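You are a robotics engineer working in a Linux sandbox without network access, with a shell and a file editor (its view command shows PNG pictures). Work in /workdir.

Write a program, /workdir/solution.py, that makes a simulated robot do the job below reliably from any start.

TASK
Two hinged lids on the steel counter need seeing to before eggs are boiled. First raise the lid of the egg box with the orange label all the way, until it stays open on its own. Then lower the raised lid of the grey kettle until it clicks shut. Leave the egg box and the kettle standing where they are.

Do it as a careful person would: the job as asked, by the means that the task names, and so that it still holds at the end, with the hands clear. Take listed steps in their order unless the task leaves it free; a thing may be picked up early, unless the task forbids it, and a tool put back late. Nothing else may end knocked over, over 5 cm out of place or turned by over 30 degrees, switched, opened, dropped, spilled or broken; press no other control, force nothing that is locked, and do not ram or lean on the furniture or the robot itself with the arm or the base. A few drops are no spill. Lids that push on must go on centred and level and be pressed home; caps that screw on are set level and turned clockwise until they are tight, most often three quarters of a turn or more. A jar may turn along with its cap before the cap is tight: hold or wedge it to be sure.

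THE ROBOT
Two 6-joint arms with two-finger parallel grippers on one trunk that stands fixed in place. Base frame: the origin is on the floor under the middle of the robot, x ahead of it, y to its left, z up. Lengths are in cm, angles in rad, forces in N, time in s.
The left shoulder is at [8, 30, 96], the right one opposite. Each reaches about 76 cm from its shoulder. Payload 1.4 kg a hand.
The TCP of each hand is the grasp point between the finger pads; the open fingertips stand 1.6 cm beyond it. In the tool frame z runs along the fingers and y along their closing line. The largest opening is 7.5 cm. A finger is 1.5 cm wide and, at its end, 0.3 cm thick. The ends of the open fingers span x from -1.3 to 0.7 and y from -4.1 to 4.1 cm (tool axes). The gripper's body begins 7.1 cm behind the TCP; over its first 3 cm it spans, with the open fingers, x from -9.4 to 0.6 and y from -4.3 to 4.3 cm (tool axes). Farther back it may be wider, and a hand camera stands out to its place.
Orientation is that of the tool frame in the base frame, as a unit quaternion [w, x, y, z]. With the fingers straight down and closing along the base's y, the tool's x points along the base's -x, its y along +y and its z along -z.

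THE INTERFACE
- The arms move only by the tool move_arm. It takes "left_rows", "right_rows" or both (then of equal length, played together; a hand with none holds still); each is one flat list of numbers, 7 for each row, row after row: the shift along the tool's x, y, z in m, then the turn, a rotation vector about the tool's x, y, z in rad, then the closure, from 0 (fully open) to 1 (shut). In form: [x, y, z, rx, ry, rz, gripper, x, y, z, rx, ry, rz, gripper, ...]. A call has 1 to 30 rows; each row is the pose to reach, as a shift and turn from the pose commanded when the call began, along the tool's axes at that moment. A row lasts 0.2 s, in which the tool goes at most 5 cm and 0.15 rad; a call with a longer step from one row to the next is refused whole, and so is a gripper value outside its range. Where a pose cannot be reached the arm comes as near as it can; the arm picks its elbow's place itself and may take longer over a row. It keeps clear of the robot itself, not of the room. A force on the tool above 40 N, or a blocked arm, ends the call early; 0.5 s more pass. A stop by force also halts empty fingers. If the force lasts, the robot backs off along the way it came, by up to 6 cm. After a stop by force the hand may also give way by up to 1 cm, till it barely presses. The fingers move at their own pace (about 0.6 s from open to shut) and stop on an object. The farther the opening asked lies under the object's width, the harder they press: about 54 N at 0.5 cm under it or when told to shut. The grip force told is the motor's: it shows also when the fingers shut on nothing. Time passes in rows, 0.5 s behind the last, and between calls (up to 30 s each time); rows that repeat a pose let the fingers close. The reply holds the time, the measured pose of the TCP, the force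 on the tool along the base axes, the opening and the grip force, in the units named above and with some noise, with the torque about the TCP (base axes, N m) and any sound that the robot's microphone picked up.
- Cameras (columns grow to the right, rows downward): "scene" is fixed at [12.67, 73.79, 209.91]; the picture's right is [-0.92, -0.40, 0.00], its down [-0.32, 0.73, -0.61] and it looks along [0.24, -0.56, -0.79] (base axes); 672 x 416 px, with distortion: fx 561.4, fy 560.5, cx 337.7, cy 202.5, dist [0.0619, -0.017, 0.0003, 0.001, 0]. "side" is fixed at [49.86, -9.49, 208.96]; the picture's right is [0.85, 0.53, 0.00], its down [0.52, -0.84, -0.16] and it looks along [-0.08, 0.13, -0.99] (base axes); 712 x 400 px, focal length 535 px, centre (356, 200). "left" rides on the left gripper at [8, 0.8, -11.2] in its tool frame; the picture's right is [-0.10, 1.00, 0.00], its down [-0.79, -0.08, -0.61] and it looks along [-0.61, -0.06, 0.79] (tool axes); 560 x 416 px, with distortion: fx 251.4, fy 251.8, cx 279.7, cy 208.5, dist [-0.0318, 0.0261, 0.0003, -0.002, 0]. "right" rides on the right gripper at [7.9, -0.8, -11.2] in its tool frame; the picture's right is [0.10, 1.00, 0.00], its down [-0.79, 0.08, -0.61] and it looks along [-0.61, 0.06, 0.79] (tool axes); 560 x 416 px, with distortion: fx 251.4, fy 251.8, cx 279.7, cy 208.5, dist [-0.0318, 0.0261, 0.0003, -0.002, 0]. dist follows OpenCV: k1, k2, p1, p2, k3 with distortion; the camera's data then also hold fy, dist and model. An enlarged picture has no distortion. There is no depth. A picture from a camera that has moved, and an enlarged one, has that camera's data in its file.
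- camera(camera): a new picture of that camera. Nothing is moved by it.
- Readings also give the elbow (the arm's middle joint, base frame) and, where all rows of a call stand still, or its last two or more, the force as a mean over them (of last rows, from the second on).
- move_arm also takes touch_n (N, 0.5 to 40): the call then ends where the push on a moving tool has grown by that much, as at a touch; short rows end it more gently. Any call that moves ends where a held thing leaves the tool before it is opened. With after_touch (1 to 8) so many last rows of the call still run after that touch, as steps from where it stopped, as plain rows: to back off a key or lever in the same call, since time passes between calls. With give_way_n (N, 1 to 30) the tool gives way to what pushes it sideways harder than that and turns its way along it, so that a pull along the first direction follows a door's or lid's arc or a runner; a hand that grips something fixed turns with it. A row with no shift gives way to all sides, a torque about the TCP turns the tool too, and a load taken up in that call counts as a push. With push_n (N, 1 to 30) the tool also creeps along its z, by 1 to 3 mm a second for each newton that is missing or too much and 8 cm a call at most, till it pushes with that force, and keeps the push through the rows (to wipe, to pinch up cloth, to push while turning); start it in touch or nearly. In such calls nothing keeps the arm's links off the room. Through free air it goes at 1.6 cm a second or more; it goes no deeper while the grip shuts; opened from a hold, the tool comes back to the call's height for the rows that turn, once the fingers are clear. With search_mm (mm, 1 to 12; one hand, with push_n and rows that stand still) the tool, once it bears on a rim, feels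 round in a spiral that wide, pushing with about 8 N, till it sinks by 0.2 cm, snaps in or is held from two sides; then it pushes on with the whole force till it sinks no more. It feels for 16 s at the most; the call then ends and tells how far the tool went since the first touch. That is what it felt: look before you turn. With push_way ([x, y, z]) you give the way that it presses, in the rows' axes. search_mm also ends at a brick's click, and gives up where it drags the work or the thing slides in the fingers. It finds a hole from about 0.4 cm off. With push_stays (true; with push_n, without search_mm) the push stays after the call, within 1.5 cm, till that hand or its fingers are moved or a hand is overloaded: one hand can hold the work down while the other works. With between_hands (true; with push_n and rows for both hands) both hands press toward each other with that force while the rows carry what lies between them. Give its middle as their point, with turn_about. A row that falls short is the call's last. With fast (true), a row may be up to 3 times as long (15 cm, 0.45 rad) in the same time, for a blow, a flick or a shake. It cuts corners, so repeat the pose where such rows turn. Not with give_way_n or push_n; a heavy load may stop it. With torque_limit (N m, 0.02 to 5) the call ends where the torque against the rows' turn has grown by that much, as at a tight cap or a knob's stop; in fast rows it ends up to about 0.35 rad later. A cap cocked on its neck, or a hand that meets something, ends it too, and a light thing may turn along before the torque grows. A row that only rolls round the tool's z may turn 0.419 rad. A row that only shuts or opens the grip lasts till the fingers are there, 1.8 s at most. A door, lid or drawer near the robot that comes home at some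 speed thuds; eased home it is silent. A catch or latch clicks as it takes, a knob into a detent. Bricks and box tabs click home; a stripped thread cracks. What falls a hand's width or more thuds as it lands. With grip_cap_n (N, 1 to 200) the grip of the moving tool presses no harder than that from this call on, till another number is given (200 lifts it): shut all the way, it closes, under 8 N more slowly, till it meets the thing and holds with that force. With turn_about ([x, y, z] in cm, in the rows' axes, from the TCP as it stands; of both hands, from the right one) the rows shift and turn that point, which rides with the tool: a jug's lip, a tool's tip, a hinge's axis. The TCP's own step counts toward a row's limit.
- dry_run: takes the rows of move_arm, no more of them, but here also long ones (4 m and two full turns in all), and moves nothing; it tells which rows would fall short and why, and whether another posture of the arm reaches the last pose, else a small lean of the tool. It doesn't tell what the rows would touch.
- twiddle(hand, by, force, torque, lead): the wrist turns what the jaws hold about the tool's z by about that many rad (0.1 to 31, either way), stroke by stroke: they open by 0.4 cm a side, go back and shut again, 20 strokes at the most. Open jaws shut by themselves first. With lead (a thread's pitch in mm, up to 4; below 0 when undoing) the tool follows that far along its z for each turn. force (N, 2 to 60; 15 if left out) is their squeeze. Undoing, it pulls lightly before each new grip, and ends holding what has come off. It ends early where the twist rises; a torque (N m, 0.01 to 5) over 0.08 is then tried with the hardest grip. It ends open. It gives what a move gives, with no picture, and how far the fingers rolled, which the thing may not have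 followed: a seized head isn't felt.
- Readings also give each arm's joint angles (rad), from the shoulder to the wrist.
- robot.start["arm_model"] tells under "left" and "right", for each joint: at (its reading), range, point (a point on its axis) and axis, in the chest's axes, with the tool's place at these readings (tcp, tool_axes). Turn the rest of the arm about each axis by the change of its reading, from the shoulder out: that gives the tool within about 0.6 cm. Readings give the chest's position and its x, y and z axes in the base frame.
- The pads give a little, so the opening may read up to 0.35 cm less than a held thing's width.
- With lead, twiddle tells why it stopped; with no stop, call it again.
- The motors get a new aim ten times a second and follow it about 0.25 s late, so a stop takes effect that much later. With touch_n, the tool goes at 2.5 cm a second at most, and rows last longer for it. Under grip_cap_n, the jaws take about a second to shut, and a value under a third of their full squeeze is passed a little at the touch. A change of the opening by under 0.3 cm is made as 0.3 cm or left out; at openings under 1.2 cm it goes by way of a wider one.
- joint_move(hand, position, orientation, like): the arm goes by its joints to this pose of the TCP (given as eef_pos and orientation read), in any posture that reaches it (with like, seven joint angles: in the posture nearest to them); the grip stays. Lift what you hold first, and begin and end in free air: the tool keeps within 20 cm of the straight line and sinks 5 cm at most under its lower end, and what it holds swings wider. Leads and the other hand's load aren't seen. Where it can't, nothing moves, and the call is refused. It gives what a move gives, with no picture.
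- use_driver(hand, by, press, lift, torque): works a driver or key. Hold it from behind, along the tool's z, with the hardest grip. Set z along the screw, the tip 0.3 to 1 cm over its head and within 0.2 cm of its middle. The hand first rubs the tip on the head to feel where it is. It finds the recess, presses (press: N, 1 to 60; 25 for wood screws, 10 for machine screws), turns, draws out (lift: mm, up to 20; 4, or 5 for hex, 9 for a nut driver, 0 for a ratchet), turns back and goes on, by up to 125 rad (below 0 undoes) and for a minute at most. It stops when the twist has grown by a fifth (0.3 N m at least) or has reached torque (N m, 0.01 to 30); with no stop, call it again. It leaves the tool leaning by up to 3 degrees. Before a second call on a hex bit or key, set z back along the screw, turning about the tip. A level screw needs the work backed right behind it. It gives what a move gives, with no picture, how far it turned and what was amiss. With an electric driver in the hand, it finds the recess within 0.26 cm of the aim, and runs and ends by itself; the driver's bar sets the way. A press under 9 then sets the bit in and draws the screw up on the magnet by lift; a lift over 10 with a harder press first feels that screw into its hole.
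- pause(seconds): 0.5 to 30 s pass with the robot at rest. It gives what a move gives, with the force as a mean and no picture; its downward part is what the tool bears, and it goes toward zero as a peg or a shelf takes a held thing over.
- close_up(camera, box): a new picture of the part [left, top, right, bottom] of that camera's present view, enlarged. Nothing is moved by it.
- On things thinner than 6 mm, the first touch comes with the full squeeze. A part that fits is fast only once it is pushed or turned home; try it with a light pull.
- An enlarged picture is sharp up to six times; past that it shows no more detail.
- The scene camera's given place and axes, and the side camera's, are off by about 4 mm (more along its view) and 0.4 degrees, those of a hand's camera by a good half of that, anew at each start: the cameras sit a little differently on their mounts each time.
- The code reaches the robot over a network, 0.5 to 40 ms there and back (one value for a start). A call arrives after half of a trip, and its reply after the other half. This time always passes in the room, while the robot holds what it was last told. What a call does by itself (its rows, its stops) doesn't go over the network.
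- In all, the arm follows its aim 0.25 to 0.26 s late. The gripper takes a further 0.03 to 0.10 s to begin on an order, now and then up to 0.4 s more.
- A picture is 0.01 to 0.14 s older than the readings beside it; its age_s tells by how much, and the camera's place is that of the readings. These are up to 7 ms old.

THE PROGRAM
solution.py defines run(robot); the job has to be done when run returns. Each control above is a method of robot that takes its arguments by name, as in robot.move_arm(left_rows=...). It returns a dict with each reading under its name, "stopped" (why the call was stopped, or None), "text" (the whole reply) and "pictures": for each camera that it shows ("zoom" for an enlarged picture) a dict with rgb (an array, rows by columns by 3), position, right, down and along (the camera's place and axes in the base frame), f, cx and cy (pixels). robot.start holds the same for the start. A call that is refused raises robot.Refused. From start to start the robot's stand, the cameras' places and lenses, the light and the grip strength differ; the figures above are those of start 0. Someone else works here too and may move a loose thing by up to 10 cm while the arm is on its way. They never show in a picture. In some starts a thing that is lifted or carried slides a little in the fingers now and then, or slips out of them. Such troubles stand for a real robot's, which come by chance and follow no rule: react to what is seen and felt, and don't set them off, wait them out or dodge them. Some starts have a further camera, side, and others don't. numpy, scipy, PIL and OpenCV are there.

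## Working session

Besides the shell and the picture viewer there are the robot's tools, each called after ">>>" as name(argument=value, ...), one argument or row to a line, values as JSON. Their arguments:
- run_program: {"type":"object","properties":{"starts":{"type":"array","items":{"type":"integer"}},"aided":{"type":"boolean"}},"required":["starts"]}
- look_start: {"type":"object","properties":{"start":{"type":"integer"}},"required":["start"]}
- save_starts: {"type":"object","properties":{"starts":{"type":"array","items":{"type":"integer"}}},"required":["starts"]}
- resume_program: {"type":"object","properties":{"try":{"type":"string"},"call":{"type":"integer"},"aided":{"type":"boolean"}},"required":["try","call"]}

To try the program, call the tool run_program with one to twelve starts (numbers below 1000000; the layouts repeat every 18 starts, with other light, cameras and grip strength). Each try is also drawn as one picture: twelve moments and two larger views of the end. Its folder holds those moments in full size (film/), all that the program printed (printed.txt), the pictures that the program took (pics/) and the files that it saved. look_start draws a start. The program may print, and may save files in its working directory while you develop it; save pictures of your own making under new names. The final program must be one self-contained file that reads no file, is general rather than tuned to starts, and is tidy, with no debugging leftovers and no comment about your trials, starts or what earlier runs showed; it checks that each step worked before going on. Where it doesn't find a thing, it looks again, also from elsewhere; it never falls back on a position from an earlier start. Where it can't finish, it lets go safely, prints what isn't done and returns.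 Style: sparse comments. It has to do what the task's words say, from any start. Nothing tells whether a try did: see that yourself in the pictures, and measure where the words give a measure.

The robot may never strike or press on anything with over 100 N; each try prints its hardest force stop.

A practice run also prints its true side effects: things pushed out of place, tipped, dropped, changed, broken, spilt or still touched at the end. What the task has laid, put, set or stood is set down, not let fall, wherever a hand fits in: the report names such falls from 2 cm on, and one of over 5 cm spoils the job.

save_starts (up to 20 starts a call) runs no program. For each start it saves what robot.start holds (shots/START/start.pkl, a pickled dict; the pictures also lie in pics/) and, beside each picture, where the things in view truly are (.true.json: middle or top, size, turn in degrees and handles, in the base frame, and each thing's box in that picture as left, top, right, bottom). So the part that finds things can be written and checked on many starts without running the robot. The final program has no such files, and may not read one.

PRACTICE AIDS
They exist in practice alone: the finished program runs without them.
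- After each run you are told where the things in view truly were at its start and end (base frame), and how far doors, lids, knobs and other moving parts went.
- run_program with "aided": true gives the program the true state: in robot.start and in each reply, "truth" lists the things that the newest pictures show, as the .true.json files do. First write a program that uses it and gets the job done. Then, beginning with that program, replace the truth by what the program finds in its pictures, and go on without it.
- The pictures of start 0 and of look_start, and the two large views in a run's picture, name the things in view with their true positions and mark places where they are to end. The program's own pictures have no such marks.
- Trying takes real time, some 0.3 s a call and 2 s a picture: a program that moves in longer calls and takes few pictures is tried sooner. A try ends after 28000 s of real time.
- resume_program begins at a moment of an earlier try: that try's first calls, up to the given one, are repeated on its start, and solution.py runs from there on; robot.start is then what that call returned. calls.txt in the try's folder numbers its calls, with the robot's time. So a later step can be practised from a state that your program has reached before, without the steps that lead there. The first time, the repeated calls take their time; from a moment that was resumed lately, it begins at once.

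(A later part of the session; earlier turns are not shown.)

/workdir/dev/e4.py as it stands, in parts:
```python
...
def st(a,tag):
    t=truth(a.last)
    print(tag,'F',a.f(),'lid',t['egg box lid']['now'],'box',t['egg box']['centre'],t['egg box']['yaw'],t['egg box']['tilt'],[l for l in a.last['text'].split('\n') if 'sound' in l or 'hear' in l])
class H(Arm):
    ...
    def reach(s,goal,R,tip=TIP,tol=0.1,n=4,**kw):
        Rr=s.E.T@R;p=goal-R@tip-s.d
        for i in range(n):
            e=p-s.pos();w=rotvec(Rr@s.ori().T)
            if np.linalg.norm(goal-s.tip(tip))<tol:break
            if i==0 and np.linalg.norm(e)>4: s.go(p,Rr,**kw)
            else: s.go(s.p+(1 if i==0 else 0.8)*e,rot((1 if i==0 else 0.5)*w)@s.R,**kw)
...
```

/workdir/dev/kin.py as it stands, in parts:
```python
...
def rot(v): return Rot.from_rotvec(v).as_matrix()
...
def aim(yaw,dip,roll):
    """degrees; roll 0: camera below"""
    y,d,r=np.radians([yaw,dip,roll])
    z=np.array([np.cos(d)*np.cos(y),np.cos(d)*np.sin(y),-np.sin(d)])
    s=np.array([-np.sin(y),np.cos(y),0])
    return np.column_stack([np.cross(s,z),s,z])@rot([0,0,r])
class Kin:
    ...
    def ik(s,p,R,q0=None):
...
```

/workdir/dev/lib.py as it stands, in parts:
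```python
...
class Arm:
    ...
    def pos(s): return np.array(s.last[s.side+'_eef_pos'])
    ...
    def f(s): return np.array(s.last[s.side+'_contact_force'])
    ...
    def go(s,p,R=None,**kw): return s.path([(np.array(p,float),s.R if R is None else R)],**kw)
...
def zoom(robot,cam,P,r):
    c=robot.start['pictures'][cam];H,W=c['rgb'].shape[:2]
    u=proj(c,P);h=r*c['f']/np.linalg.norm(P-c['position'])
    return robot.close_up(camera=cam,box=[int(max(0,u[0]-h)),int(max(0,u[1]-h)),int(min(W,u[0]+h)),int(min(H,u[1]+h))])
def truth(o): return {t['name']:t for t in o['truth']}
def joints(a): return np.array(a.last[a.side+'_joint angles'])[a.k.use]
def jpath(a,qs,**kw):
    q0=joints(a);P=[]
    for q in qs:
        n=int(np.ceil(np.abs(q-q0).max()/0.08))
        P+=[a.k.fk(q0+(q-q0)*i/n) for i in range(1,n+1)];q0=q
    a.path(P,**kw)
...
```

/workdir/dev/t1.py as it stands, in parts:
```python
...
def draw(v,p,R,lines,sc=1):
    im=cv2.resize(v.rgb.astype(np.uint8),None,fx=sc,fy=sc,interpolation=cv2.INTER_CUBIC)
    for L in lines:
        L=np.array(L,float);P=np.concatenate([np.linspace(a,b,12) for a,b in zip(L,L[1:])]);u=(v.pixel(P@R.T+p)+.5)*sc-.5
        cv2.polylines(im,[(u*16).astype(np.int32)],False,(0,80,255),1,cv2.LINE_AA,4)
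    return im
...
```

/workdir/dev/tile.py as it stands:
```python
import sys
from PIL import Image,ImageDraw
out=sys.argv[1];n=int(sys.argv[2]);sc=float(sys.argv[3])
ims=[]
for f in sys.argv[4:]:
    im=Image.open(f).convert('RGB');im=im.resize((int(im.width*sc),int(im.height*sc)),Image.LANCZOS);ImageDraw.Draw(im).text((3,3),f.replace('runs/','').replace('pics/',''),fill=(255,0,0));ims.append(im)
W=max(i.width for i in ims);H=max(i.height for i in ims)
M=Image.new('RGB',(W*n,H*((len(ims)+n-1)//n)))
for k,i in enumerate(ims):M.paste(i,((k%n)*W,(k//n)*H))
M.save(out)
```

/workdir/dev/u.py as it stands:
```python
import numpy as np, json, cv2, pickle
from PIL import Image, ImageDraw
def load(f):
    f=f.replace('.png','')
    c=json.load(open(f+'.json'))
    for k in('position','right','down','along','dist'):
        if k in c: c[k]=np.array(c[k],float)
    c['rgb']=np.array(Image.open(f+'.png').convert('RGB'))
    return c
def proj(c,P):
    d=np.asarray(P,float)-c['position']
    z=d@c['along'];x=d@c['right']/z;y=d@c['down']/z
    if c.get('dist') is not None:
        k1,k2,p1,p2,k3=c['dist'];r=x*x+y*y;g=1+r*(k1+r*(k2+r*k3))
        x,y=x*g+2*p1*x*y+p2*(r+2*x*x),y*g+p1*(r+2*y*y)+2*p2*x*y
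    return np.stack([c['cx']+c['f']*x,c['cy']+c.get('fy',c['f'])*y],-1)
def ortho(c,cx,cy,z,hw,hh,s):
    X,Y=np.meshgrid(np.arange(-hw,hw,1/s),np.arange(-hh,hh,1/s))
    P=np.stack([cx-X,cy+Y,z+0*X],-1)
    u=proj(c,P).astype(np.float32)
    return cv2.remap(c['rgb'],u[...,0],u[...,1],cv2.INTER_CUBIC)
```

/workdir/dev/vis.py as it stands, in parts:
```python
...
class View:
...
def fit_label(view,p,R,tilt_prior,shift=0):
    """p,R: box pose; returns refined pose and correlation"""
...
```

>>> run_program(
  starts=[1],
  aided=true,
)

```text
start 1: the program ran to its end; ended at 48 s after 69 calls; force stops 0; side effects: eggs lid is still touched; eggs lid was not taken as far as it goes; picture: runs/008_start1/film.png
truly, at the start (base frame, cm): egg box lid middle [58.0, -17.0, 96.9], turned to -0.0 degrees (shut 0.0, open 150.0); kettle lid middle [60.1, 6.7, 116.6], turned to 81.8 degrees (shut 0.0, open 82.0); egg box middle [58.0, -17.0, 92.7], turned -180.0 degrees; kettle switch middle [50.3, 6.5, 93.2], turned to 0.0 degrees (shut 0.0, open 14.0); kettle middle [60.0, 8.9, 100.8], turned -90.0 degrees; mixer bowl middle [64.0, 50.2, 101.2], turned -90.0 degrees; stand mixer beater middle [64.0, 52.0, 102.7], turned to 0.0 degrees (shut 0.0, open 180.0); top sink unit drawer middle [62.5, -2.0, 78.7], slid to 0.0 (shut 0.0, open 47.5); sponge middle [75.0, -35.0, 92.6]
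truly, at the end (base frame, cm): egg box lid middle [58.1, -22.5, 100.4], turned to 64.0 degrees (shut 0.0, open 150.0); kettle lid middle [60.1, 6.7, 116.6], turned to 81.8 degrees (shut 0.0, open 82.0); egg middle [58.0, -14.8, 94.1], turned -59.0 degrees; egg middle [53.0, -20.0, 94.1], turned 121.0 degrees; egg middle [52.9, -14.9, 94.1], turned 61.0 degrees; egg middle [63.0, -14.8, 94.1], turned -178.0 degrees; egg box middle [58.0, -17.4, 92.7], turned -179.0 degrees; kettle switch middle [50.3, 6.5, 93.2], turned to 0.0 degrees (shut 0.0, open 14.0); kettle middle [60.0, 8.9, 100.8], turned -90.0 degrees; sponge middle [75.0, -35.0, 92.6]; top sink unit drawer middle [62.5, -2.0, 78.7], slid to 0.0 (shut 0.0, open 47.5); measuring jug middle [88.5, -11.5, 98.2], turned -90.0 degrees; lid middle [90.0, -27.0, 112.4], turned -90.0 degrees; washing-up liquid middle [90.0, -27.0, 102.1], turned -90.0 degrees; mixer bowl middle [64.0, 50.2, 101.2], turned -90.0 degrees; kettle base middle [80.0, 13.8, 92.1], turned -90.0 degrees
truly, parts that move: egg box lid turns from 0 (shut) to 150 (open) degrees: -0 at the start, -0 to 64 on the way, 64 at the end; kettle lid turns from 0 (shut) to 82 (open) degrees: 81.8 at the start, 81.8 to 81.8 on the way, 81.8 at the end; kettle switch turns from 0 (shut) to 14 (open) degrees: 0 at the start, 0 to 0 on the way, 0 at the end; stand mixer beater turns from 0 (shut) to 180 (open) degrees: 0 at the start, 0 to 0 on the way, 0 at the end; top sink unit drawer slides from 0 (shut) to 475 (open) mm: 0 at the start, 0 to 0 on the way, 0 at the end; second sink unit drawer slides from 0 (shut) to 475 (open) mm: 0 at the start, 0 to 0 on the way, 0 at the end
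06 -0.62] tip [-0.53  7.23  6.99] read [ 57.9   -9.21 102.15]
   reg 0.97 d [-0.18  0.03 -0.02] E [ 0.53 -0.14 -0.61] tip [-0.39  7.03  2.39] read [57.94 -9.44 97.49]
   reg 0.97 d [-0.23  0.07 -0.1 ] E [ 0.44 -0.08 -0.57] tip [-0.58  6.21  2.16] read [ 57.83 -10.24  97.33]
in 6.2 F [ 1.1  1.9 -1.7] lid -0.0 box [58.0, -17.0, 92.7] -180.0 0 []
   reg 0.97 d [-0.2  -0.09 -0.07] E [ 0.33 -0.05 -0.68] tip [-0.56  5.58  2.39] read [ 57.83 -10.73  97.53]
in 5.8 F [ 1.8  0.5 -0.1] lid -0.0 box [58.0, -17.0, 92.7] -180.0 0 []
   reg 0.97 d [-0.24 -0.03 -0.06] E [ 0.41 -0.04 -0.61] tip [-0.49  5.55  2.37] read [ 57.9  -10.85  97.51]
in 5.5 F [ 0.6  1.4 -0.7] lid -0.0 box [58.0, -17.0, 92.7] -180.0 0 []
   reg 0.97 d [-0.24 -0.   -0.11] E [ 0.4  -0.01 -0.57] tip [-0.64  5.19  1.9 ] read [ 57.8  -11.19  97.08]
in 5.2 F [ 1.3  0.8 -1.8] lid -0.0 box [58.0, -17.0, 92.7] -180.0 0 []
   reg 0.97 d [-0.28  0.23 -0.11] E [ 0.47  0.05 -0.83] tip [-0.5   5.2   2.31] read [ 57.97 -11.45  97.5 ]
in 4.9 F [ 3.2  4.  -2.3] lid -0.0 box [58.0, -17.1, 92.7] -180.0 0 []
arc 5 F [ 2.5  0.3 -1.6] lid 6.1 box [58.0, -17.3, 92.7] -179.0 0 []
    lid 0.98 [6.11 0.06 0.69] hinge [-0.04 -0.02  0.01] tip in lid [-0.3   5.24  3.73]
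arc 10 F [-1.5 -0.9 -2.2] lid 11.5 box [58.0, -17.3, 92.7] -179.0 0 []
    lid 0.98 [11.55  0.17  0.69] hinge [-0.01 -0.05 -0.02] tip in lid [-0.28  5.48  3.73]
arc 15 F [-0.2 -0.3 -3.1] lid 14.1 box [58.0, -17.3, 92.7] -179.0 0 []
    lid 0.98 [14.14  0.17  0.59] hinge [ 0.   -0.14  0.02] tip in lid [-0.4   5.61  3.8 ]
arc 20 F [0.7 1.8 0. ] lid 18.6 box [58.0, -17.3, 92.7] -179.0 0 []
    lid 0.98 [18.55  0.18  0.54] hinge [ 0.   -0.18 -0.01] tip in lid [-0.36  5.76  4.01]
arc 27 F [-3.1  0.  -1.2] lid 25.1 box [58.0, -17.3, 92.7] -179.0 0 []
    lid 0.98 [24.93  0.25  0.58] hinge [-0.04 -0.25  0.02] tip in lid [-0.37  5.74  4.01]
arc 35 F [ 0.7  0.1 -2.5] lid 33.6 box [58.0, -17.3, 92.7] -179.0 0 []
    lid 0.98 [33.33  0.33  0.61] hinge [-0.03 -0.24  0.05] tip in lid [-0.33  5.67  3.9 ]
arc 45 F [-4.1 -3.3 -1.7] lid 46.7 box [58.0, -17.4, 92.7] -179.0 0 []
    lid 0.98 [46.6   0.59  0.89] hinge [-0.05  0.09  0.03] tip in lid [-0.41  5.28  3.7 ]
arc 55 F [ 0.3  0.  -1.2] lid 53.5 box [58.0, -17.4, 92.7] -179.0 0 []
    lid 0.99 [53.25  0.53  0.64] hinge [-0.04 -0.22  0.05] tip in lid [-0.3   5.68  3.88]
arc 65 F [3.5 2.5 0.3] lid 64.0 box [58.0, -17.4, 92.7] -179.0 0 []
    lid 0.98 [63.71  0.58  0.62] hinge [-0.   -0.19  0.06] tip in lid [-0.57  5.23  3.74]
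```

```bash
cd /workdir; cat > dev/e5.py <<'E'
def run(robot):
    B=np.array([58,-17.4,91]);a=H(robot,'right');a.d=np.array([-0.28,-0.1,-0.11]);a.E=rot(np.radians([0.47,0.05,-0.83]))
    R=aim(-3,25,-90);C=np.array([0.6,4.2,-0.8])
    robot.camera(camera='side')
    def arc(th,r,x): t=np.radians(th);return B+HINGE+[x,r*np.cos(t),r*np.sin(t)]
    a.go(a.p+[0,2,-0.3]);a.go(a.p+[-4,0,0])
    a.reach(arc(50,8.5,-7.5),R,C,tol=0.3);st(a,'pre')
    for th in(60,70,80,90,100,110,120,130,140,145,150,155):
        a.reach(arc(th,8.5,-7.5),R,C,tol=0.25,n=2)
        st(a,'arc %d'%th)
        if th in(80,120,150): robot.camera(camera='right');zoom(robot,'scene',B+[-2,-5,8],14)
    a.go(a.p+[0,1,5]);st(a,'up');robot.camera(camera='right');zoom(robot,'scene',B+[-2,-5,8],14)
E
cat dev/kin.py dev/vis.py dev/lib.py dev/e4.py dev/e5.py > solution.py
```

```text
(no output)
```

>>> resume_program(
  try="runs/008_start1",
  call=69,
  aided=true,
)

```text
start 1: the program crashed; ended at 54 s after 9 calls; force stops 0; side effects: eggs lid is still touched; eggs lid was not taken as far as it goes; picture: runs/009_start1/film.png
truly, at the start (base frame, cm): egg box lid middle [58.0, -17.0, 96.9], turned to -0.0 degrees (shut 0.0, open 150.0); kettle lid middle [60.1, 6.7, 116.6], turned to 81.8 degrees (shut 0.0, open 82.0); egg box middle [58.0, -17.0, 92.7], turned -180.0 degrees; kettle switch middle [50.3, 6.5, 93.2], turned to 0.0 degrees (shut 0.0, open 14.0); kettle middle [60.0, 8.9, 100.8], turned -90.0 degrees; mixer bowl middle [64.0, 50.2, 101.2], turned -90.0 degrees; stand mixer beater middle [64.0, 52.0, 102.7], turned to 0.0 degrees (shut 0.0, open 180.0); top sink unit drawer middle [62.5, -2.0, 78.7], slid to 0.0 (shut 0.0, open 47.5); sponge middle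 [75.0, -35.0, 92.6]
truly, at the end (base frame, cm): egg box lid middle [58.2, -24.0, 100.2], turned to 79.0 degrees (shut 0.0, open 150.0); kettle lid middle [60.1, 6.7, 116.6], turned to 81.8 degrees (shut 0.0, open 82.0); egg middle [53.0, -20.0, 94.1], turned 121.0 degrees; egg middle [52.9, -14.9, 94.1], turned 61.0 degrees; egg middle [58.0, -14.8, 94.1], turned -59.0 degrees; egg box middle [58.0, -17.4, 92.7], turned -179.0 degrees; egg middle [63.0, -14.8, 94.1], turned -178.0 degrees; sponge middle [75.0, -35.0, 92.6]; kettle switch middle [50.3, 6.5, 93.2], turned to 0.0 degrees (shut 0.0, open 14.0); kettle middle [60.0, 8.9, 100.8], turned -90.0 degrees; top sink unit drawer middle [62.5, -2.0, 78.7], slid to 0.0 (shut 0.0, open 47.5); measuring jug middle [88.5, -11.5, 98.2], turned -90.0 degrees; washing-up liquid middle [90.0, -27.0, 102.1], turned -90.0 degrees; lid middle [90.0, -27.0, 112.4], turned -90.0 degrees; mixer bowl middle [64.0, 50.2, 101.2], turned -90.0 degrees; stand mixer beater middle [64.0, 52.0, 102.7], turned to 0.0 degrees (shut 0.0, open 180.0)
truly, parts that move: egg box lid turns from 0 (shut) to 150 (open) degrees: -0 at the start, -0 to 79 on the way, 79 at the end; kettle lid turns from 0 (shut) to 82 (open) degrees: 81.8 at the start, 81.8 to 81.8 on the way, 81.8 at the end; kettle switch turns from 0 (shut) to 14 (open) degrees: 0 at the start, 0 to 0 on the way, 0 at the end; stand mixer beater turns from 0 (shut) to 180 (open) degrees: 0 at the start, 0 to 0 on the way, 0 at the end; top sink unit drawer slides from 0 (shut) to 475 (open) mm: 0 at the start, 0 to 0 on the way, 0 at the end; second sink unit drawer slides from 0 (shut) to 475 (open) mm: 0 at the start, 0 to 0 on the way, 0 at the end
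pre F [2.5 2.9 1.4] lid 64.0 box [58.0, -17.4, 92.7] -179.0 0 []
arc 60 F [3.3 3.6 0.6] lid 64.0 box [58.0, -17.4, 92.7] -179.0 0 []
arc 70 F [6.  3.3 0.7] lid 69.7 box [58.0, -17.4, 92.7] -179.0 0 []
arc 80 F [4.8 2.1 0.3] lid 79.0 box [58.0, -17.4, 92.7] -179.0 0 []
Traceback (most recent call last):
  File "solution.py", line 218, in run
    if th in(80,120,150): robot.camera(camera='right');zoom(robot,'scene',B+[-2,-5,8],14)
                                                       ~~~~^^^^^^^^^^^^^^^^^^^^^^^^^^^^^^
  File "solution.py", line 147, in zoom
    c=robot.start['pictures'][cam];H,W=c['rgb'].shape[:2]
      ~~~~~~~~~~~~~~~~~~~~~~~^^^^^
KeyError: 'scene'
```

```bash
cd /workdir; sed -i "s/c=robot.start\['pictures'\]\[cam\];H,W/c=robot.start['pictures'].get(cam) or robot.camera(camera=cam)['pictures'][cam];H,W/" dev/lib.py; cat dev/kin.py dev/vis.py dev/lib.py dev/e4.py dev/e5.py > solution.py
```

```text
(no output)
```

>>> resume_program(
  try="runs/008_start1",
  call=69,
  aided=true,
)

```text
start 1: the program ran to its end; ended at 64 s after 33 calls; force stops 0; side effects: none; picture: runs/010_start1/film.png
truly, at the start (base frame, cm): egg box lid middle [58.0, -17.0, 96.9], turned to -0.0 degrees (shut 0.0, open 150.0); kettle lid middle [60.1, 6.7, 116.6], turned to 81.8 degrees (shut 0.0, open 82.0); egg box middle [58.0, -17.0, 92.7], turned -180.0 degrees; kettle switch middle [50.3, 6.5, 93.2], turned to 0.0 degrees (shut 0.0, open 14.0); kettle middle [60.0, 8.9, 100.8], turned -90.0 degrees; mixer bowl middle [64.0, 50.2, 101.2], turned -90.0 degrees; stand mixer beater middle [64.0, 52.0, 102.7], turned to 0.0 degrees (shut 0.0, open 180.0); top sink unit drawer middle [62.5, -2.0, 78.7], slid to 0.0 (shut 0.0, open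 47.5); sponge middle [75.0, -35.0, 92.6]
truly, at the end (base frame, cm): egg box lid middle [58.3, -28.6, 95.1], turned to 150.0 degrees (shut 0.0, open 150.0); kettle lid middle [60.1, 6.7, 116.6], turned to 81.8 degrees (shut 0.0, open 82.0); egg middle [58.0, -20.0, 94.1], turned 3.0 degrees; egg middle [63.1, -19.9, 94.1], turned -118.0 degrees; egg box middle [58.0, -17.5, 92.7], turned -178.0 degrees; egg middle [52.8, -15.2, 94.1], turned 62.0 degrees; egg middle [57.9, -15.0, 94.1], turned -58.0 degrees; egg middle [62.9, -14.9, 94.1], turned -177.0 degrees; sponge middle [75.0, -35.0, 92.6]; kettle switch middle [50.3, 6.5, 93.2], turned to 0.0 degrees (shut 0.0, open 14.0); kettle middle [60.0, 8.9, 100.8], turned -90.0 degrees; washing-up liquid middle [90.0, -27.0, 102.1], turned -90.0 degrees; lid middle [90.0, -27.0, 112.4], turned -90.0 degrees; top sink unit drawer middle [62.5, -2.0, 78.7], slid to 0.0 (shut 0.0, open 47.5); measuring jug middle [88.5, -11.5, 98.2], turned -90.0 degrees; mixer bowl middle [64.0, 50.2, 101.2], turned -90.0 degrees
truly, parts that move: egg box lid turns from 0 (shut) to 150 (open) degrees: -0 at the start, -0 to 150 on the way, 150 at the end; kettle lid turns from 0 (shut) to 82 (open) degrees: 81.8 at the start, 81.8 to 81.8 on the way, 81.8 at the end; kettle switch turns from 0 (shut) to 14 (open) degrees: 0 at the start, 0 to 0 on the way, 0 at the end; stand mixer beater turns from 0 (shut) to 180 (open) degrees: 0 at the start, 0 to 0 on the way, 0 at the end; top sink unit drawer slides from 0 (shut) to 475 (open) mm: 0 at the start, 0 to 0 on the way, 0 at the end
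pre F [5.2 4.3 2.3] lid 64.0 box [58.0, -17.4, 92.7] -179.0 0 []
arc 60 F [-1.3  0.5 -0.7] lid 64.0 box [58.0, -17.4, 92.7] -179.0 0 []
arc 70 F [ 3.3  1.9 -1.3] lid 70.4 box [58.0, -17.4, 92.7] -179.0 0 []
arc 80 F [2.9 2.4 0.6] lid 77.9 box [58.0, -17.4, 92.7] -179.0 0 []
arc 90 F [3.6 2.4 1.2] lid 89.5 box [58.0, -17.4, 92.7] -179.0 0 []
arc 100 F [5.4 1.9 0.6] lid 112.6 box [58.0, -17.4, 92.7] -179.0 0 []
arc 110 F [3.2 3.2 1.8] lid 150.0 box [58.0, -17.4, 92.7] -179.0 0 []
arc 120 F [6.1 3.1 1.4] lid 150.0 box [58.0, -17.4, 92.7] -179.0 0 []
arc 130 F [3.4 2.5 0.7] lid 150.0 box [58.0, -17.4, 92.7] -179.0 0 []
arc 140 F [ 0.9  1.9 -1.3] lid 150.0 box [58.0, -17.4, 92.7] -179.0 0 []
arc 145 F [2.4 0.9 1.8] lid 150.0 box [58.0, -17.4, 92.7] -179.0 0 []
arc 150 F [1.3 1.8 2.4] lid 150.0 box [58.0, -17.4, 92.7] -179.0 0 []
arc 155 F [-0.6  2.6  5.4] lid 150.0 box [58.0, -17.4, 92.9] -178.0 2 []
up F [-0.5 -1.  -3.2] lid 150.0 box [58.0, -17.5, 92.7] -178.0 0 []
```

```bash
cd /workdir; ls runs/010_start1/pics/*.png | tail -14; python3 dev/tile.py dev/m0.png 3 0.7 $(ls runs/010_start1/pics/*.png | grep -E "right|zoom" | tail -8 | sed -n '1,4p;7,8p')
```

```text
runs/010_start1/pics/079_right.png
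runs/010_start1/pics/080_side.png
runs/010_start1/pics/089_right.png
runs/010_start1/pics/090_scene.png
runs/010_start1/pics/091_zoom.png
runs/010_start1/pics/096_right.png
runs/010_start1/pics/097_scene.png
runs/010_start1/pics/098_zoom.png
runs/010_start1/pics/105_right.png
runs/010_start1/pics/106_scene.png
runs/010_start1/pics/107_zoom.png
runs/010_start1/pics/111_right.png
runs/010_start1/pics/112_scene.png
runs/010_start1/pics/113_zoom.png
```

View /workdir/dev/m0.png

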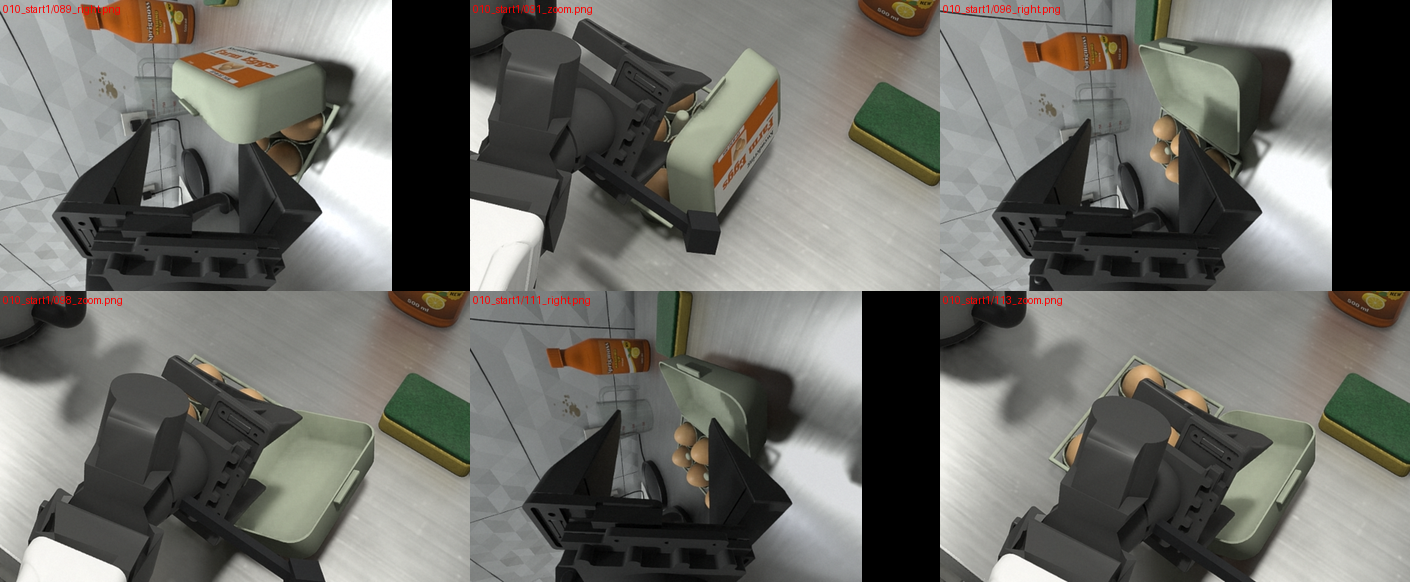

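```bash
cd /workdir; cat > dev/t4.py <<'E'
exec(open('/workdir/dev/t1.py').read().split("if __name__")[0])
def circ(r,z,c=(0,0),n=24): return [[c[0]+r*np.cos(a),c[1]+r*np.sin(a),z] for a in np.linspace(0,2*np.pi,n+1)]
HK=np.array([0,-6.2,19.9]);Q=rot([np.radians(81.8),0,0])
lid=lambda L:(np.array(L)-HK)@Q.T+HK
M=[circ(5.7,19.6),circ(7.8,0.8),lid(circ(5.7,20.1)),lid(circ(1,22.2,(0,1.5))),[[0,-6,18.5],[0,-12.9,17.5],[0,-12.9,5],[0,-7.3,4]],[[-3,4.8,19.6],[0,7.8,19.6],[3,4.8,19.6]]]
ims=[]
for f,B,box in[('003_start1/pics/002_zoom',[58,-17,91],(200,60,480,400)),('003_start1/pics/004_zoom',[58,-17,91],(210,40,490,380)),('003_start17/pics/002_zoom',[53,-17,91],(190,40,470,380)),('003_start17/pics/004_zoom',[53,-17,91],(220,50,500,390))]:
    e=f[:-6]+str(int(f[-6])-1)+'_zoom';B=np.array(B,float)
    p,R,s=fit_label(View(load('/workdir/runs/'+e)),B,np.eye(3),30);print(p-B)
    v=View(load('/workdir/runs/'+f));v.rgb=255*(v.rgb/255)**0.6
    ims.append(draw(v,p+[2,29,0],np.eye(3),M,2)[box[1]*2:box[3]*2,box[0]*2:box[2]*2])
Image.fromarray(np.vstack([np.hstack(ims[0:2]),np.hstack(ims[2:4])])).save('/workdir/dev/m0.png')
E
python3 dev/t4.py
```

```text
[-0.95 -0.47 -0.03]
[ 0.01  0.22 -0.05]
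[ 0.27 -0.05 -0.01]
[-0.08 -0.56 -0.02]
```

View /workdir/dev/m0.png

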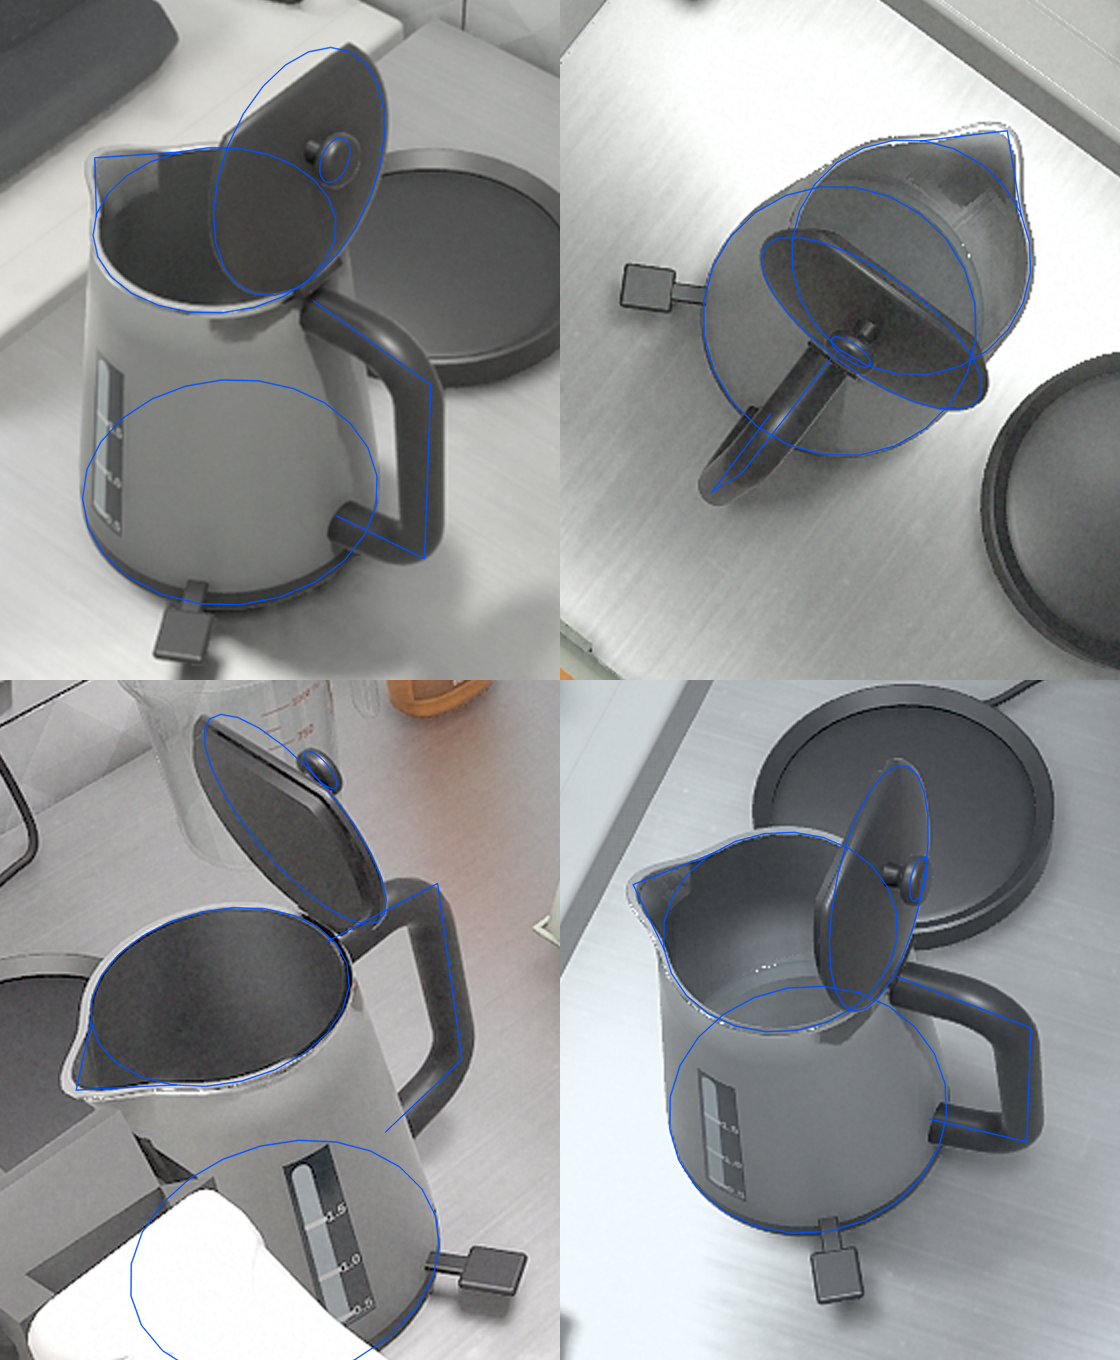

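```bash
cd /workdir; cat > dev/e6.py <<'E'
HK=np.array([0,-6.2,19.9])
def stk(a,tag):
    t=truth(a.last)
    print(tag,'err',a.pos()-a.p,'F',a.f(),'lid',t['kettle lid']['now'],'k',t['kettle']['centre'],t['kettle']['yaw'],t['kettle']['tilt'],{k:v for k,v in a.last.items() if not k.startswith(('left_','right_','chest','truth','pict','text','time','left joints','stopped'))})
def run(robot):
    tr=truth(robot.start);K=np.array(tr['kettle']['centre'])+[0,3.1,0];K[2]=91
    a=H(robot,'left');a.g=1.0
    C=np.array([0.3,0.0,1.6])
    R=aim(0,20,0);p=K+[-20,-5,30]-R@C
    q,e=a.k.ik(p,R,np.array([0.5,0.4,1.8,0,2,0]));print('ik',q,e)
    q0=joints(a)
    jpath(a,[np.array([q0[0],-0.45,2.0,1.2,1.57,0]),np.r_[q[0],-0.4,2.0,0.4,q[4],q[5]],q]);a.go(p,R)
    robot.camera(camera='left')
    a.reach(K+[-12,-9,27.5],R,C,n=1);robot.camera(camera='left')
    def arc(th,r,x): return K+HK+rot([np.radians(th),0,0])@[x,r,0.5]
    R=aim(8,22,0)
    a.reach(arc(100,7.5,-8),R,C,n=1);a.reach(arc(100,7.5,-3.2),R,C,n=2);robot.camera(camera='left');robot.camera(camera='side')
    for th in(85,75,60,45,30,20,12,6,2,-2):
        R=aim(8*max(th,0)/82,35-13*max(th,0)/82,0)
        a.reach(arc(th,7.5,-3.2),R,C,tol=0.25,n=2 if th>5 else 1);stk(a,'arc %d'%th)
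        if th in(60,12):robot.camera(camera='left');robot.camera(camera='side')
    for i in range(6):
        a.go(a.p-[0,0,0.5]);stk(a,'down')
        if truth(a.last)['kettle lid']['now']<0.3:break
    robot.camera(camera='left')
    a.go(a.p+[0,0,5]);stk(a,'up')
    a.reach(K+[-12,0,26],aim(0,30,0),C,n=1);robot.camera(camera='left');zoom(robot,'scene',K+[0,0,15],18);zoom(robot,'side',K+[0,0,15],18);stk(a,'end')
E
cat dev/kin.py dev/vis.py dev/lib.py dev/e4.py dev/e6.py > solution.py
```

```text
(no output)
```

>>> run_program(
  starts=[1],
  aided=true,
)

```text
start 1: the program ran to its end; ended at 26 s after 36 calls; force stops 0; side effects: eggs lid was not taken as far as it goes; picture: runs/011_start1/film.png
truly, at the start (base frame, cm): egg box lid middle [58.0, -17.0, 96.9], turned to -0.0 degrees (shut 0.0, open 150.0); kettle lid middle [60.1, 6.7, 116.6], turned to 81.8 degrees (shut 0.0, open 82.0); egg box middle [58.0, -17.0, 92.7], turned -180.0 degrees; kettle switch middle [50.3, 6.5, 93.2], turned to 0.0 degrees (shut 0.0, open 14.0); kettle middle [60.0, 8.9, 100.8], turned -90.0 degrees; mixer bowl middle [64.0, 50.2, 101.2], turned -90.0 degrees; stand mixer beater middle [64.0, 52.0, 102.7], turned to 0.0 degrees (shut 0.0, open 180.0); top sink unit drawer middle [62.5, -2.0, 78.7], slid to 0.0 (shut 0.0, open 47.5); sponge middle [75.0, -35.0, 92.6]
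truly, at the end (base frame, cm): egg box lid middle [58.0, -17.0, 96.9], turned to -0.0 degrees (shut 0.0, open 150.0); kettle lid middle [60.1, 11.7, 110.9], turned to -0.0 degrees (shut 0.0, open 82.0); kettle middle [60.0, 8.9, 100.8], turned -90.0 degrees; kettle switch middle [50.3, 6.5, 93.2], turned to 0.0 degrees (shut 0.0, open 14.0); egg box middle [58.0, -17.0, 92.7], turned -180.0 degrees; top sink unit drawer middle [62.5, -2.0, 78.7], slid to 0.0 (shut 0.0, open 47.5); kettle base middle [80.0, 13.8, 92.1], turned -90.0 degrees; sponge middle [75.0, -35.0, 92.6]
truly, parts that move: egg box lid turns from 0 (shut) to 150 (open) degrees: -0 at the start, -0 to -0 on the way, -0 at the end; kettle lid turns from 0 (shut) to 82 (open) degrees: 81.8 at the start, -0 to 81.8 on the way, -0 at the end; kettle switch turns from 0 (shut) to 14 (open) degrees: 0 at the start, 0 to 0 on the way, 0 at the end; stand mixer beater turns from 0 (shut) to 180 (open) degrees: 0 at the start, 0 to 0 on the way, 0 at the end; top sink unit drawer slides from 0 (shut) to 475 (open) mm: 0 at the start, 0 to 0 on the way, 0 at the end; stand mixer speed dial turns from 0 (shut) to 120 (open) degrees: 0 at the start, 0 to 0 on the way, 0 at the end; stand mixer head turns from 0 (shut) to 50 (open) degrees: -0 at the start, -0 to -0 on the way, -0 at the end
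ik [ 0.89 -0.02  1.29  0.83  2.39  0.4 ] 0.0023102827557258017
arc 85 err [-2.59  0.11 -0.63] F [-3.9  2.2 -2.5] lid 81.8 k [60.0, 8.9, 100.8] -90.0 0 {}
arc 75 err [-2.36 -0.19 -1.07] F [ 2.9 -3.   2.8] lid -0.0 k [60.0, 8.9, 100.8] -90.0 0 {'heard': 'click'}
arc 60 err [-2.57  0.18 -0.46] F [-0.1  0.1 -0.5] lid -0.0 k [60.0, 8.9, 100.8] -90.0 0 {}
arc 45 err [-2.24 -0.21 -1.21] F [-0.9 -1.6 -3.1] lid -0.0 k [60.0, 8.9, 100.8] -90.0 0 {}
arc 30 err [-2.41  0.14 -0.86] F [ 2.6 -1.1  1.8] lid -0.0 k [60.0, 8.9, 100.8] -90.0 0 {}
arc 20 err [-2.49 -0.02 -0.72] F [ 9.2 -4.8  7.1] lid -0.0 k [60.0, 8.9, 100.8] -90.0 0 {}
arc 12 err [-2.51  0.   -0.63] F [10.1 -5.3  7.3] lid -0.0 k [60.0, 8.9, 100.8] -90.0 0 {}
arc 6 err [-2.47 -0.   -0.66] F [ 4.6 -3.1  3.8] lid -0.0 k [60.0, 8.9, 100.8] -90.0 0 {}
arc 2 err [-2.36 -0.04 -0.32] F [ 8.5 -5.   8. ] lid -0.0 k [60.0, 8.9, 100.8] -90.0 0 {}
arc -2 err [-2.11  0.02  0.52] F [ 7.8 -4.7  7. ] lid -0.0 k [60.0, 8.9, 100.8] -90.0 0 {}
down err [-2.09 -0.05  1.  ] F [ 7.  -3.9  8.4] lid -0.0 k [60.0, 8.9, 100.8] -90.0 0 {}
up err [-2.72  0.2   0.75] F [-6.7  2.6 -6.1] lid -0.0 k [60.0, 8.9, 100.8] -90.0 0 {}
end err [-2.45  0.26 -0.81] F [ 5.8 -4.2  6. ] lid -0.0 k [60.0, 8.9, 100.8] -90.0 0 {}
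```

```bash
cd /workdir; grep -n camera runs/011_start1/calls.txt | head -4; cat > dev/e7.py <<'E'
import time
def run(robot):
    a=H(robot,'left');a.g=1.0
    robot.camera(camera='side')
    for i in range(16):
        a.go(a.p+[0,0.25,0]);stk(a,'step %d %s'%(i,a.pos()))
        if truth(a.last)['kettle lid']['now']<81.5:
            L=[]
            for j in range(8):
                time.sleep(0.05);o=robot.close_up(camera='side',box=[0,0,712,400]);L.append((o.get('time_s'),truth(o)['kettle lid']['now'],o.get('heard')))
            print(L)
            if L[-1][1]<1:break
E
cat dev/kin.py dev/vis.py dev/lib.py dev/e4.py dev/e6.py dev/e7.py > solution.py; cat runs/011_start1/calls.txt | sed -n 5,14p;  python3 dev/tile.py dev/m0.png 3 0.75 $(ls runs/011_start1/pics/*.png | grep -v 000_ | grep -E "left|zoom" | sed -n '1,3p;6,8p')
```

```text
3:3 7.1 s camera
5:5 8.5 s camera
9:9 11.1 s camera
10:10 11.1 s camera
5 8.5 s camera
6 9.4 s move_arm
7 10.3 s move_arm
8 11.0 s move_arm
9 11.1 s camera
10 11.1 s camera
11 11.8 s move_arm
12 12.6 s move_arm
13 13.4 s move_arm
14 14.1 s move_arm
```

View /workdir/dev/m0.png

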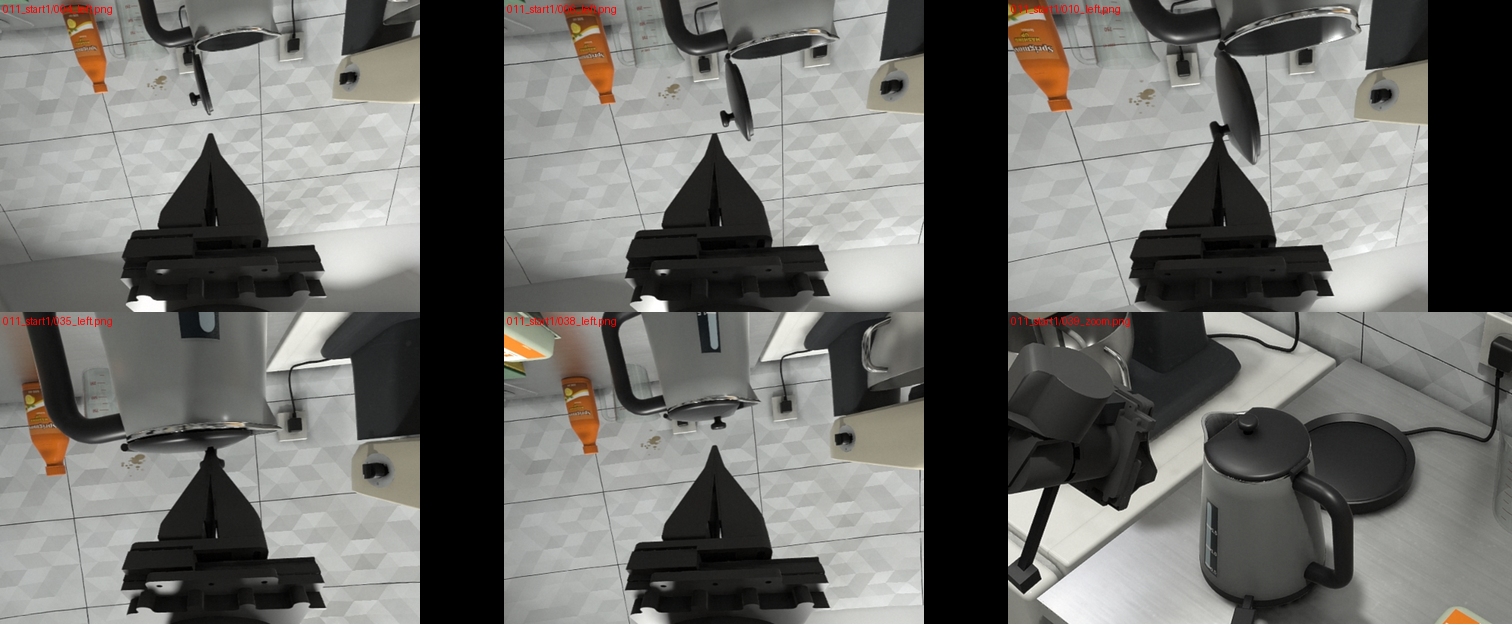

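>>> resume_program(
  try="runs/011_start1",
  call=11,
  aided=true,
)

```text
start 1: the program ran to its end; ended at 19 s after 47 calls; force stops 0; side effects: eggs lid was not taken as far as it goes; picture: runs/012_start1/film.png
truly, at the start (base frame, cm): egg box lid middle [58.0, -17.0, 96.9], turned to -0.0 degrees (shut 0.0, open 150.0); kettle lid middle [60.1, 6.7, 116.6], turned to 81.8 degrees (shut 0.0, open 82.0); egg box middle [58.0, -17.0, 92.7], turned -180.0 degrees; kettle switch middle [50.3, 6.5, 93.2], turned to 0.0 degrees (shut 0.0, open 14.0); kettle middle [60.0, 8.9, 100.8], turned -90.0 degrees; mixer bowl middle [64.0, 50.2, 101.2], turned -90.0 degrees; stand mixer beater middle [64.0, 52.0, 102.7], turned to 0.0 degrees (shut 0.0, open 180.0); top sink unit drawer middle [62.5, -2.0, 78.7], slid to 0.0 (shut 0.0, open 47.5); sponge middle [75.0, -35.0, 92.6]
truly, at the end (base frame, cm): egg box lid middle [58.0, -17.0, 96.9], turned to -0.0 degrees (shut 0.0, open 150.0); kettle lid middle [60.1, 11.7, 110.9], turned to -0.0 degrees (shut 0.0, open 82.0); kettle middle [60.0, 8.9, 100.8], turned -90.0 degrees; kettle switch middle [50.3, 6.5, 93.2], turned to 0.0 degrees (shut 0.0, open 14.0); egg box middle [58.0, -17.0, 92.7], turned -180.0 degrees; kettle base middle [80.0, 13.8, 92.1], turned -90.0 degrees; top sink unit drawer middle [62.5, -2.0, 78.7], slid to 0.0 (shut 0.0, open 47.5); measuring jug middle [88.5, -11.5, 98.2], turned -90.0 degrees; kettle base plug middle [98.4, 2.0, 106.0], turned -90.0 degrees; sponge middle [75.0, -35.0, 92.6]; stand mixer speed dial middle [79.5, 44.7, 118.4], turned to 0.0 degrees (shut 0.0, open 120.0)
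truly, parts that move: egg box lid turns from 0 (shut) to 150 (open) degrees: -0 at the start, -0 to -0 on the way, -0 at the end; kettle lid turns from 0 (shut) to 82 (open) degrees: 81.8 at the start, -0 to 81.8 on the way, -0 at the end; kettle switch turns from 0 (shut) to 14 (open) degrees: 0 at the start, 0 to 0 on the way, 0 at the end; stand mixer beater turns from 0 (shut) to 180 (open) degrees: 0 at the start, 0 to 0 on the way, 0 at the end; top sink unit drawer slides from 0 (shut) to 475 (open) mm: 0 at the start, 0 to 0 on the way, 0 at the end; stand mixer speed dial turns from 0 (shut) to 120 (open) degrees: 0 at the start, 0 to 0 on the way, 0 at the end
step 0 [ 55.62   5.93 118.61] err [-0.44  0.35  1.18] F [-8.7  5.3 -7. ] lid 81.8 k [60.0, 8.9, 100.8] -90.0 0 {}
step 1 [ 55.67   6.09 119.12] err [-0.39  0.26  1.69] F [-2.2  0.7 -3.2] lid 81.3 k [60.0, 8.9, 100.8] -90.0 0 {}
[(None, 81.3, None), (None, 81.3, None), (None, 81.3, None), (None, 81.3, None), (None, 81.3, None), (None, 81.3, None), (None, 81.3, None), (None, 81.3, None)]
step 2 [ 55.91   6.07 118.23] err [-0.15 -0.01  0.8 ] F [ 8.1 -7.6  7.2] lid 80.3 k [60.0, 8.9, 100.8] -90.0 0 {}
[(None, 80.3, None), (None, 80.3, None), (None, 80.3, None), (None, 80.3, None), (None, 80.3, None), (None, 80.3, None), (None, 80.3, None), (None, 80.3, None)]
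step 3 [ 55.84   6.3  118.16] err [-0.22 -0.03  0.73] F [ 5.6 -5.1  4.9] lid 78.1 k [60.0, 8.9, 100.8] -90.0 0 {}
[(None, 78.1, None), (None, 78.1, None), (None, 78.1, None), (None, 78.1, None), (None, 78.1, None), (None, 78.1, None), (None, 78.1, None), (None, 78.1, None)]
step 4 [ 55.93   6.58 118.14] err [-0.13  0.    0.71] F [ 3.3 -1.9  2.4] lid 75.4 k [60.0, 8.9, 100.8] -90.0 0 {}
[(None, 75.4, None), (None, 75.4, None), (None, 75.4, None), (None, 75.4, None), (None, 75.4, None), (None, 75.4, None), (None, 75.4, None), (None, 75.4, None)]
step 5 [ 55.85   6.92 118.17] err [-0.21  0.09  0.74] F [ 7.6 -6.   6.3] lid 11.4 k [60.0, 8.9, 100.8] -90.0 0 {}
[(None, -0.0, None), (None, -0.0, None), (None, -0.0, None), (None, -0.0, None), (None, -0.0, None), (None, -0.0, None), (None, -0.0, None), (None, -0.0, None)]
```

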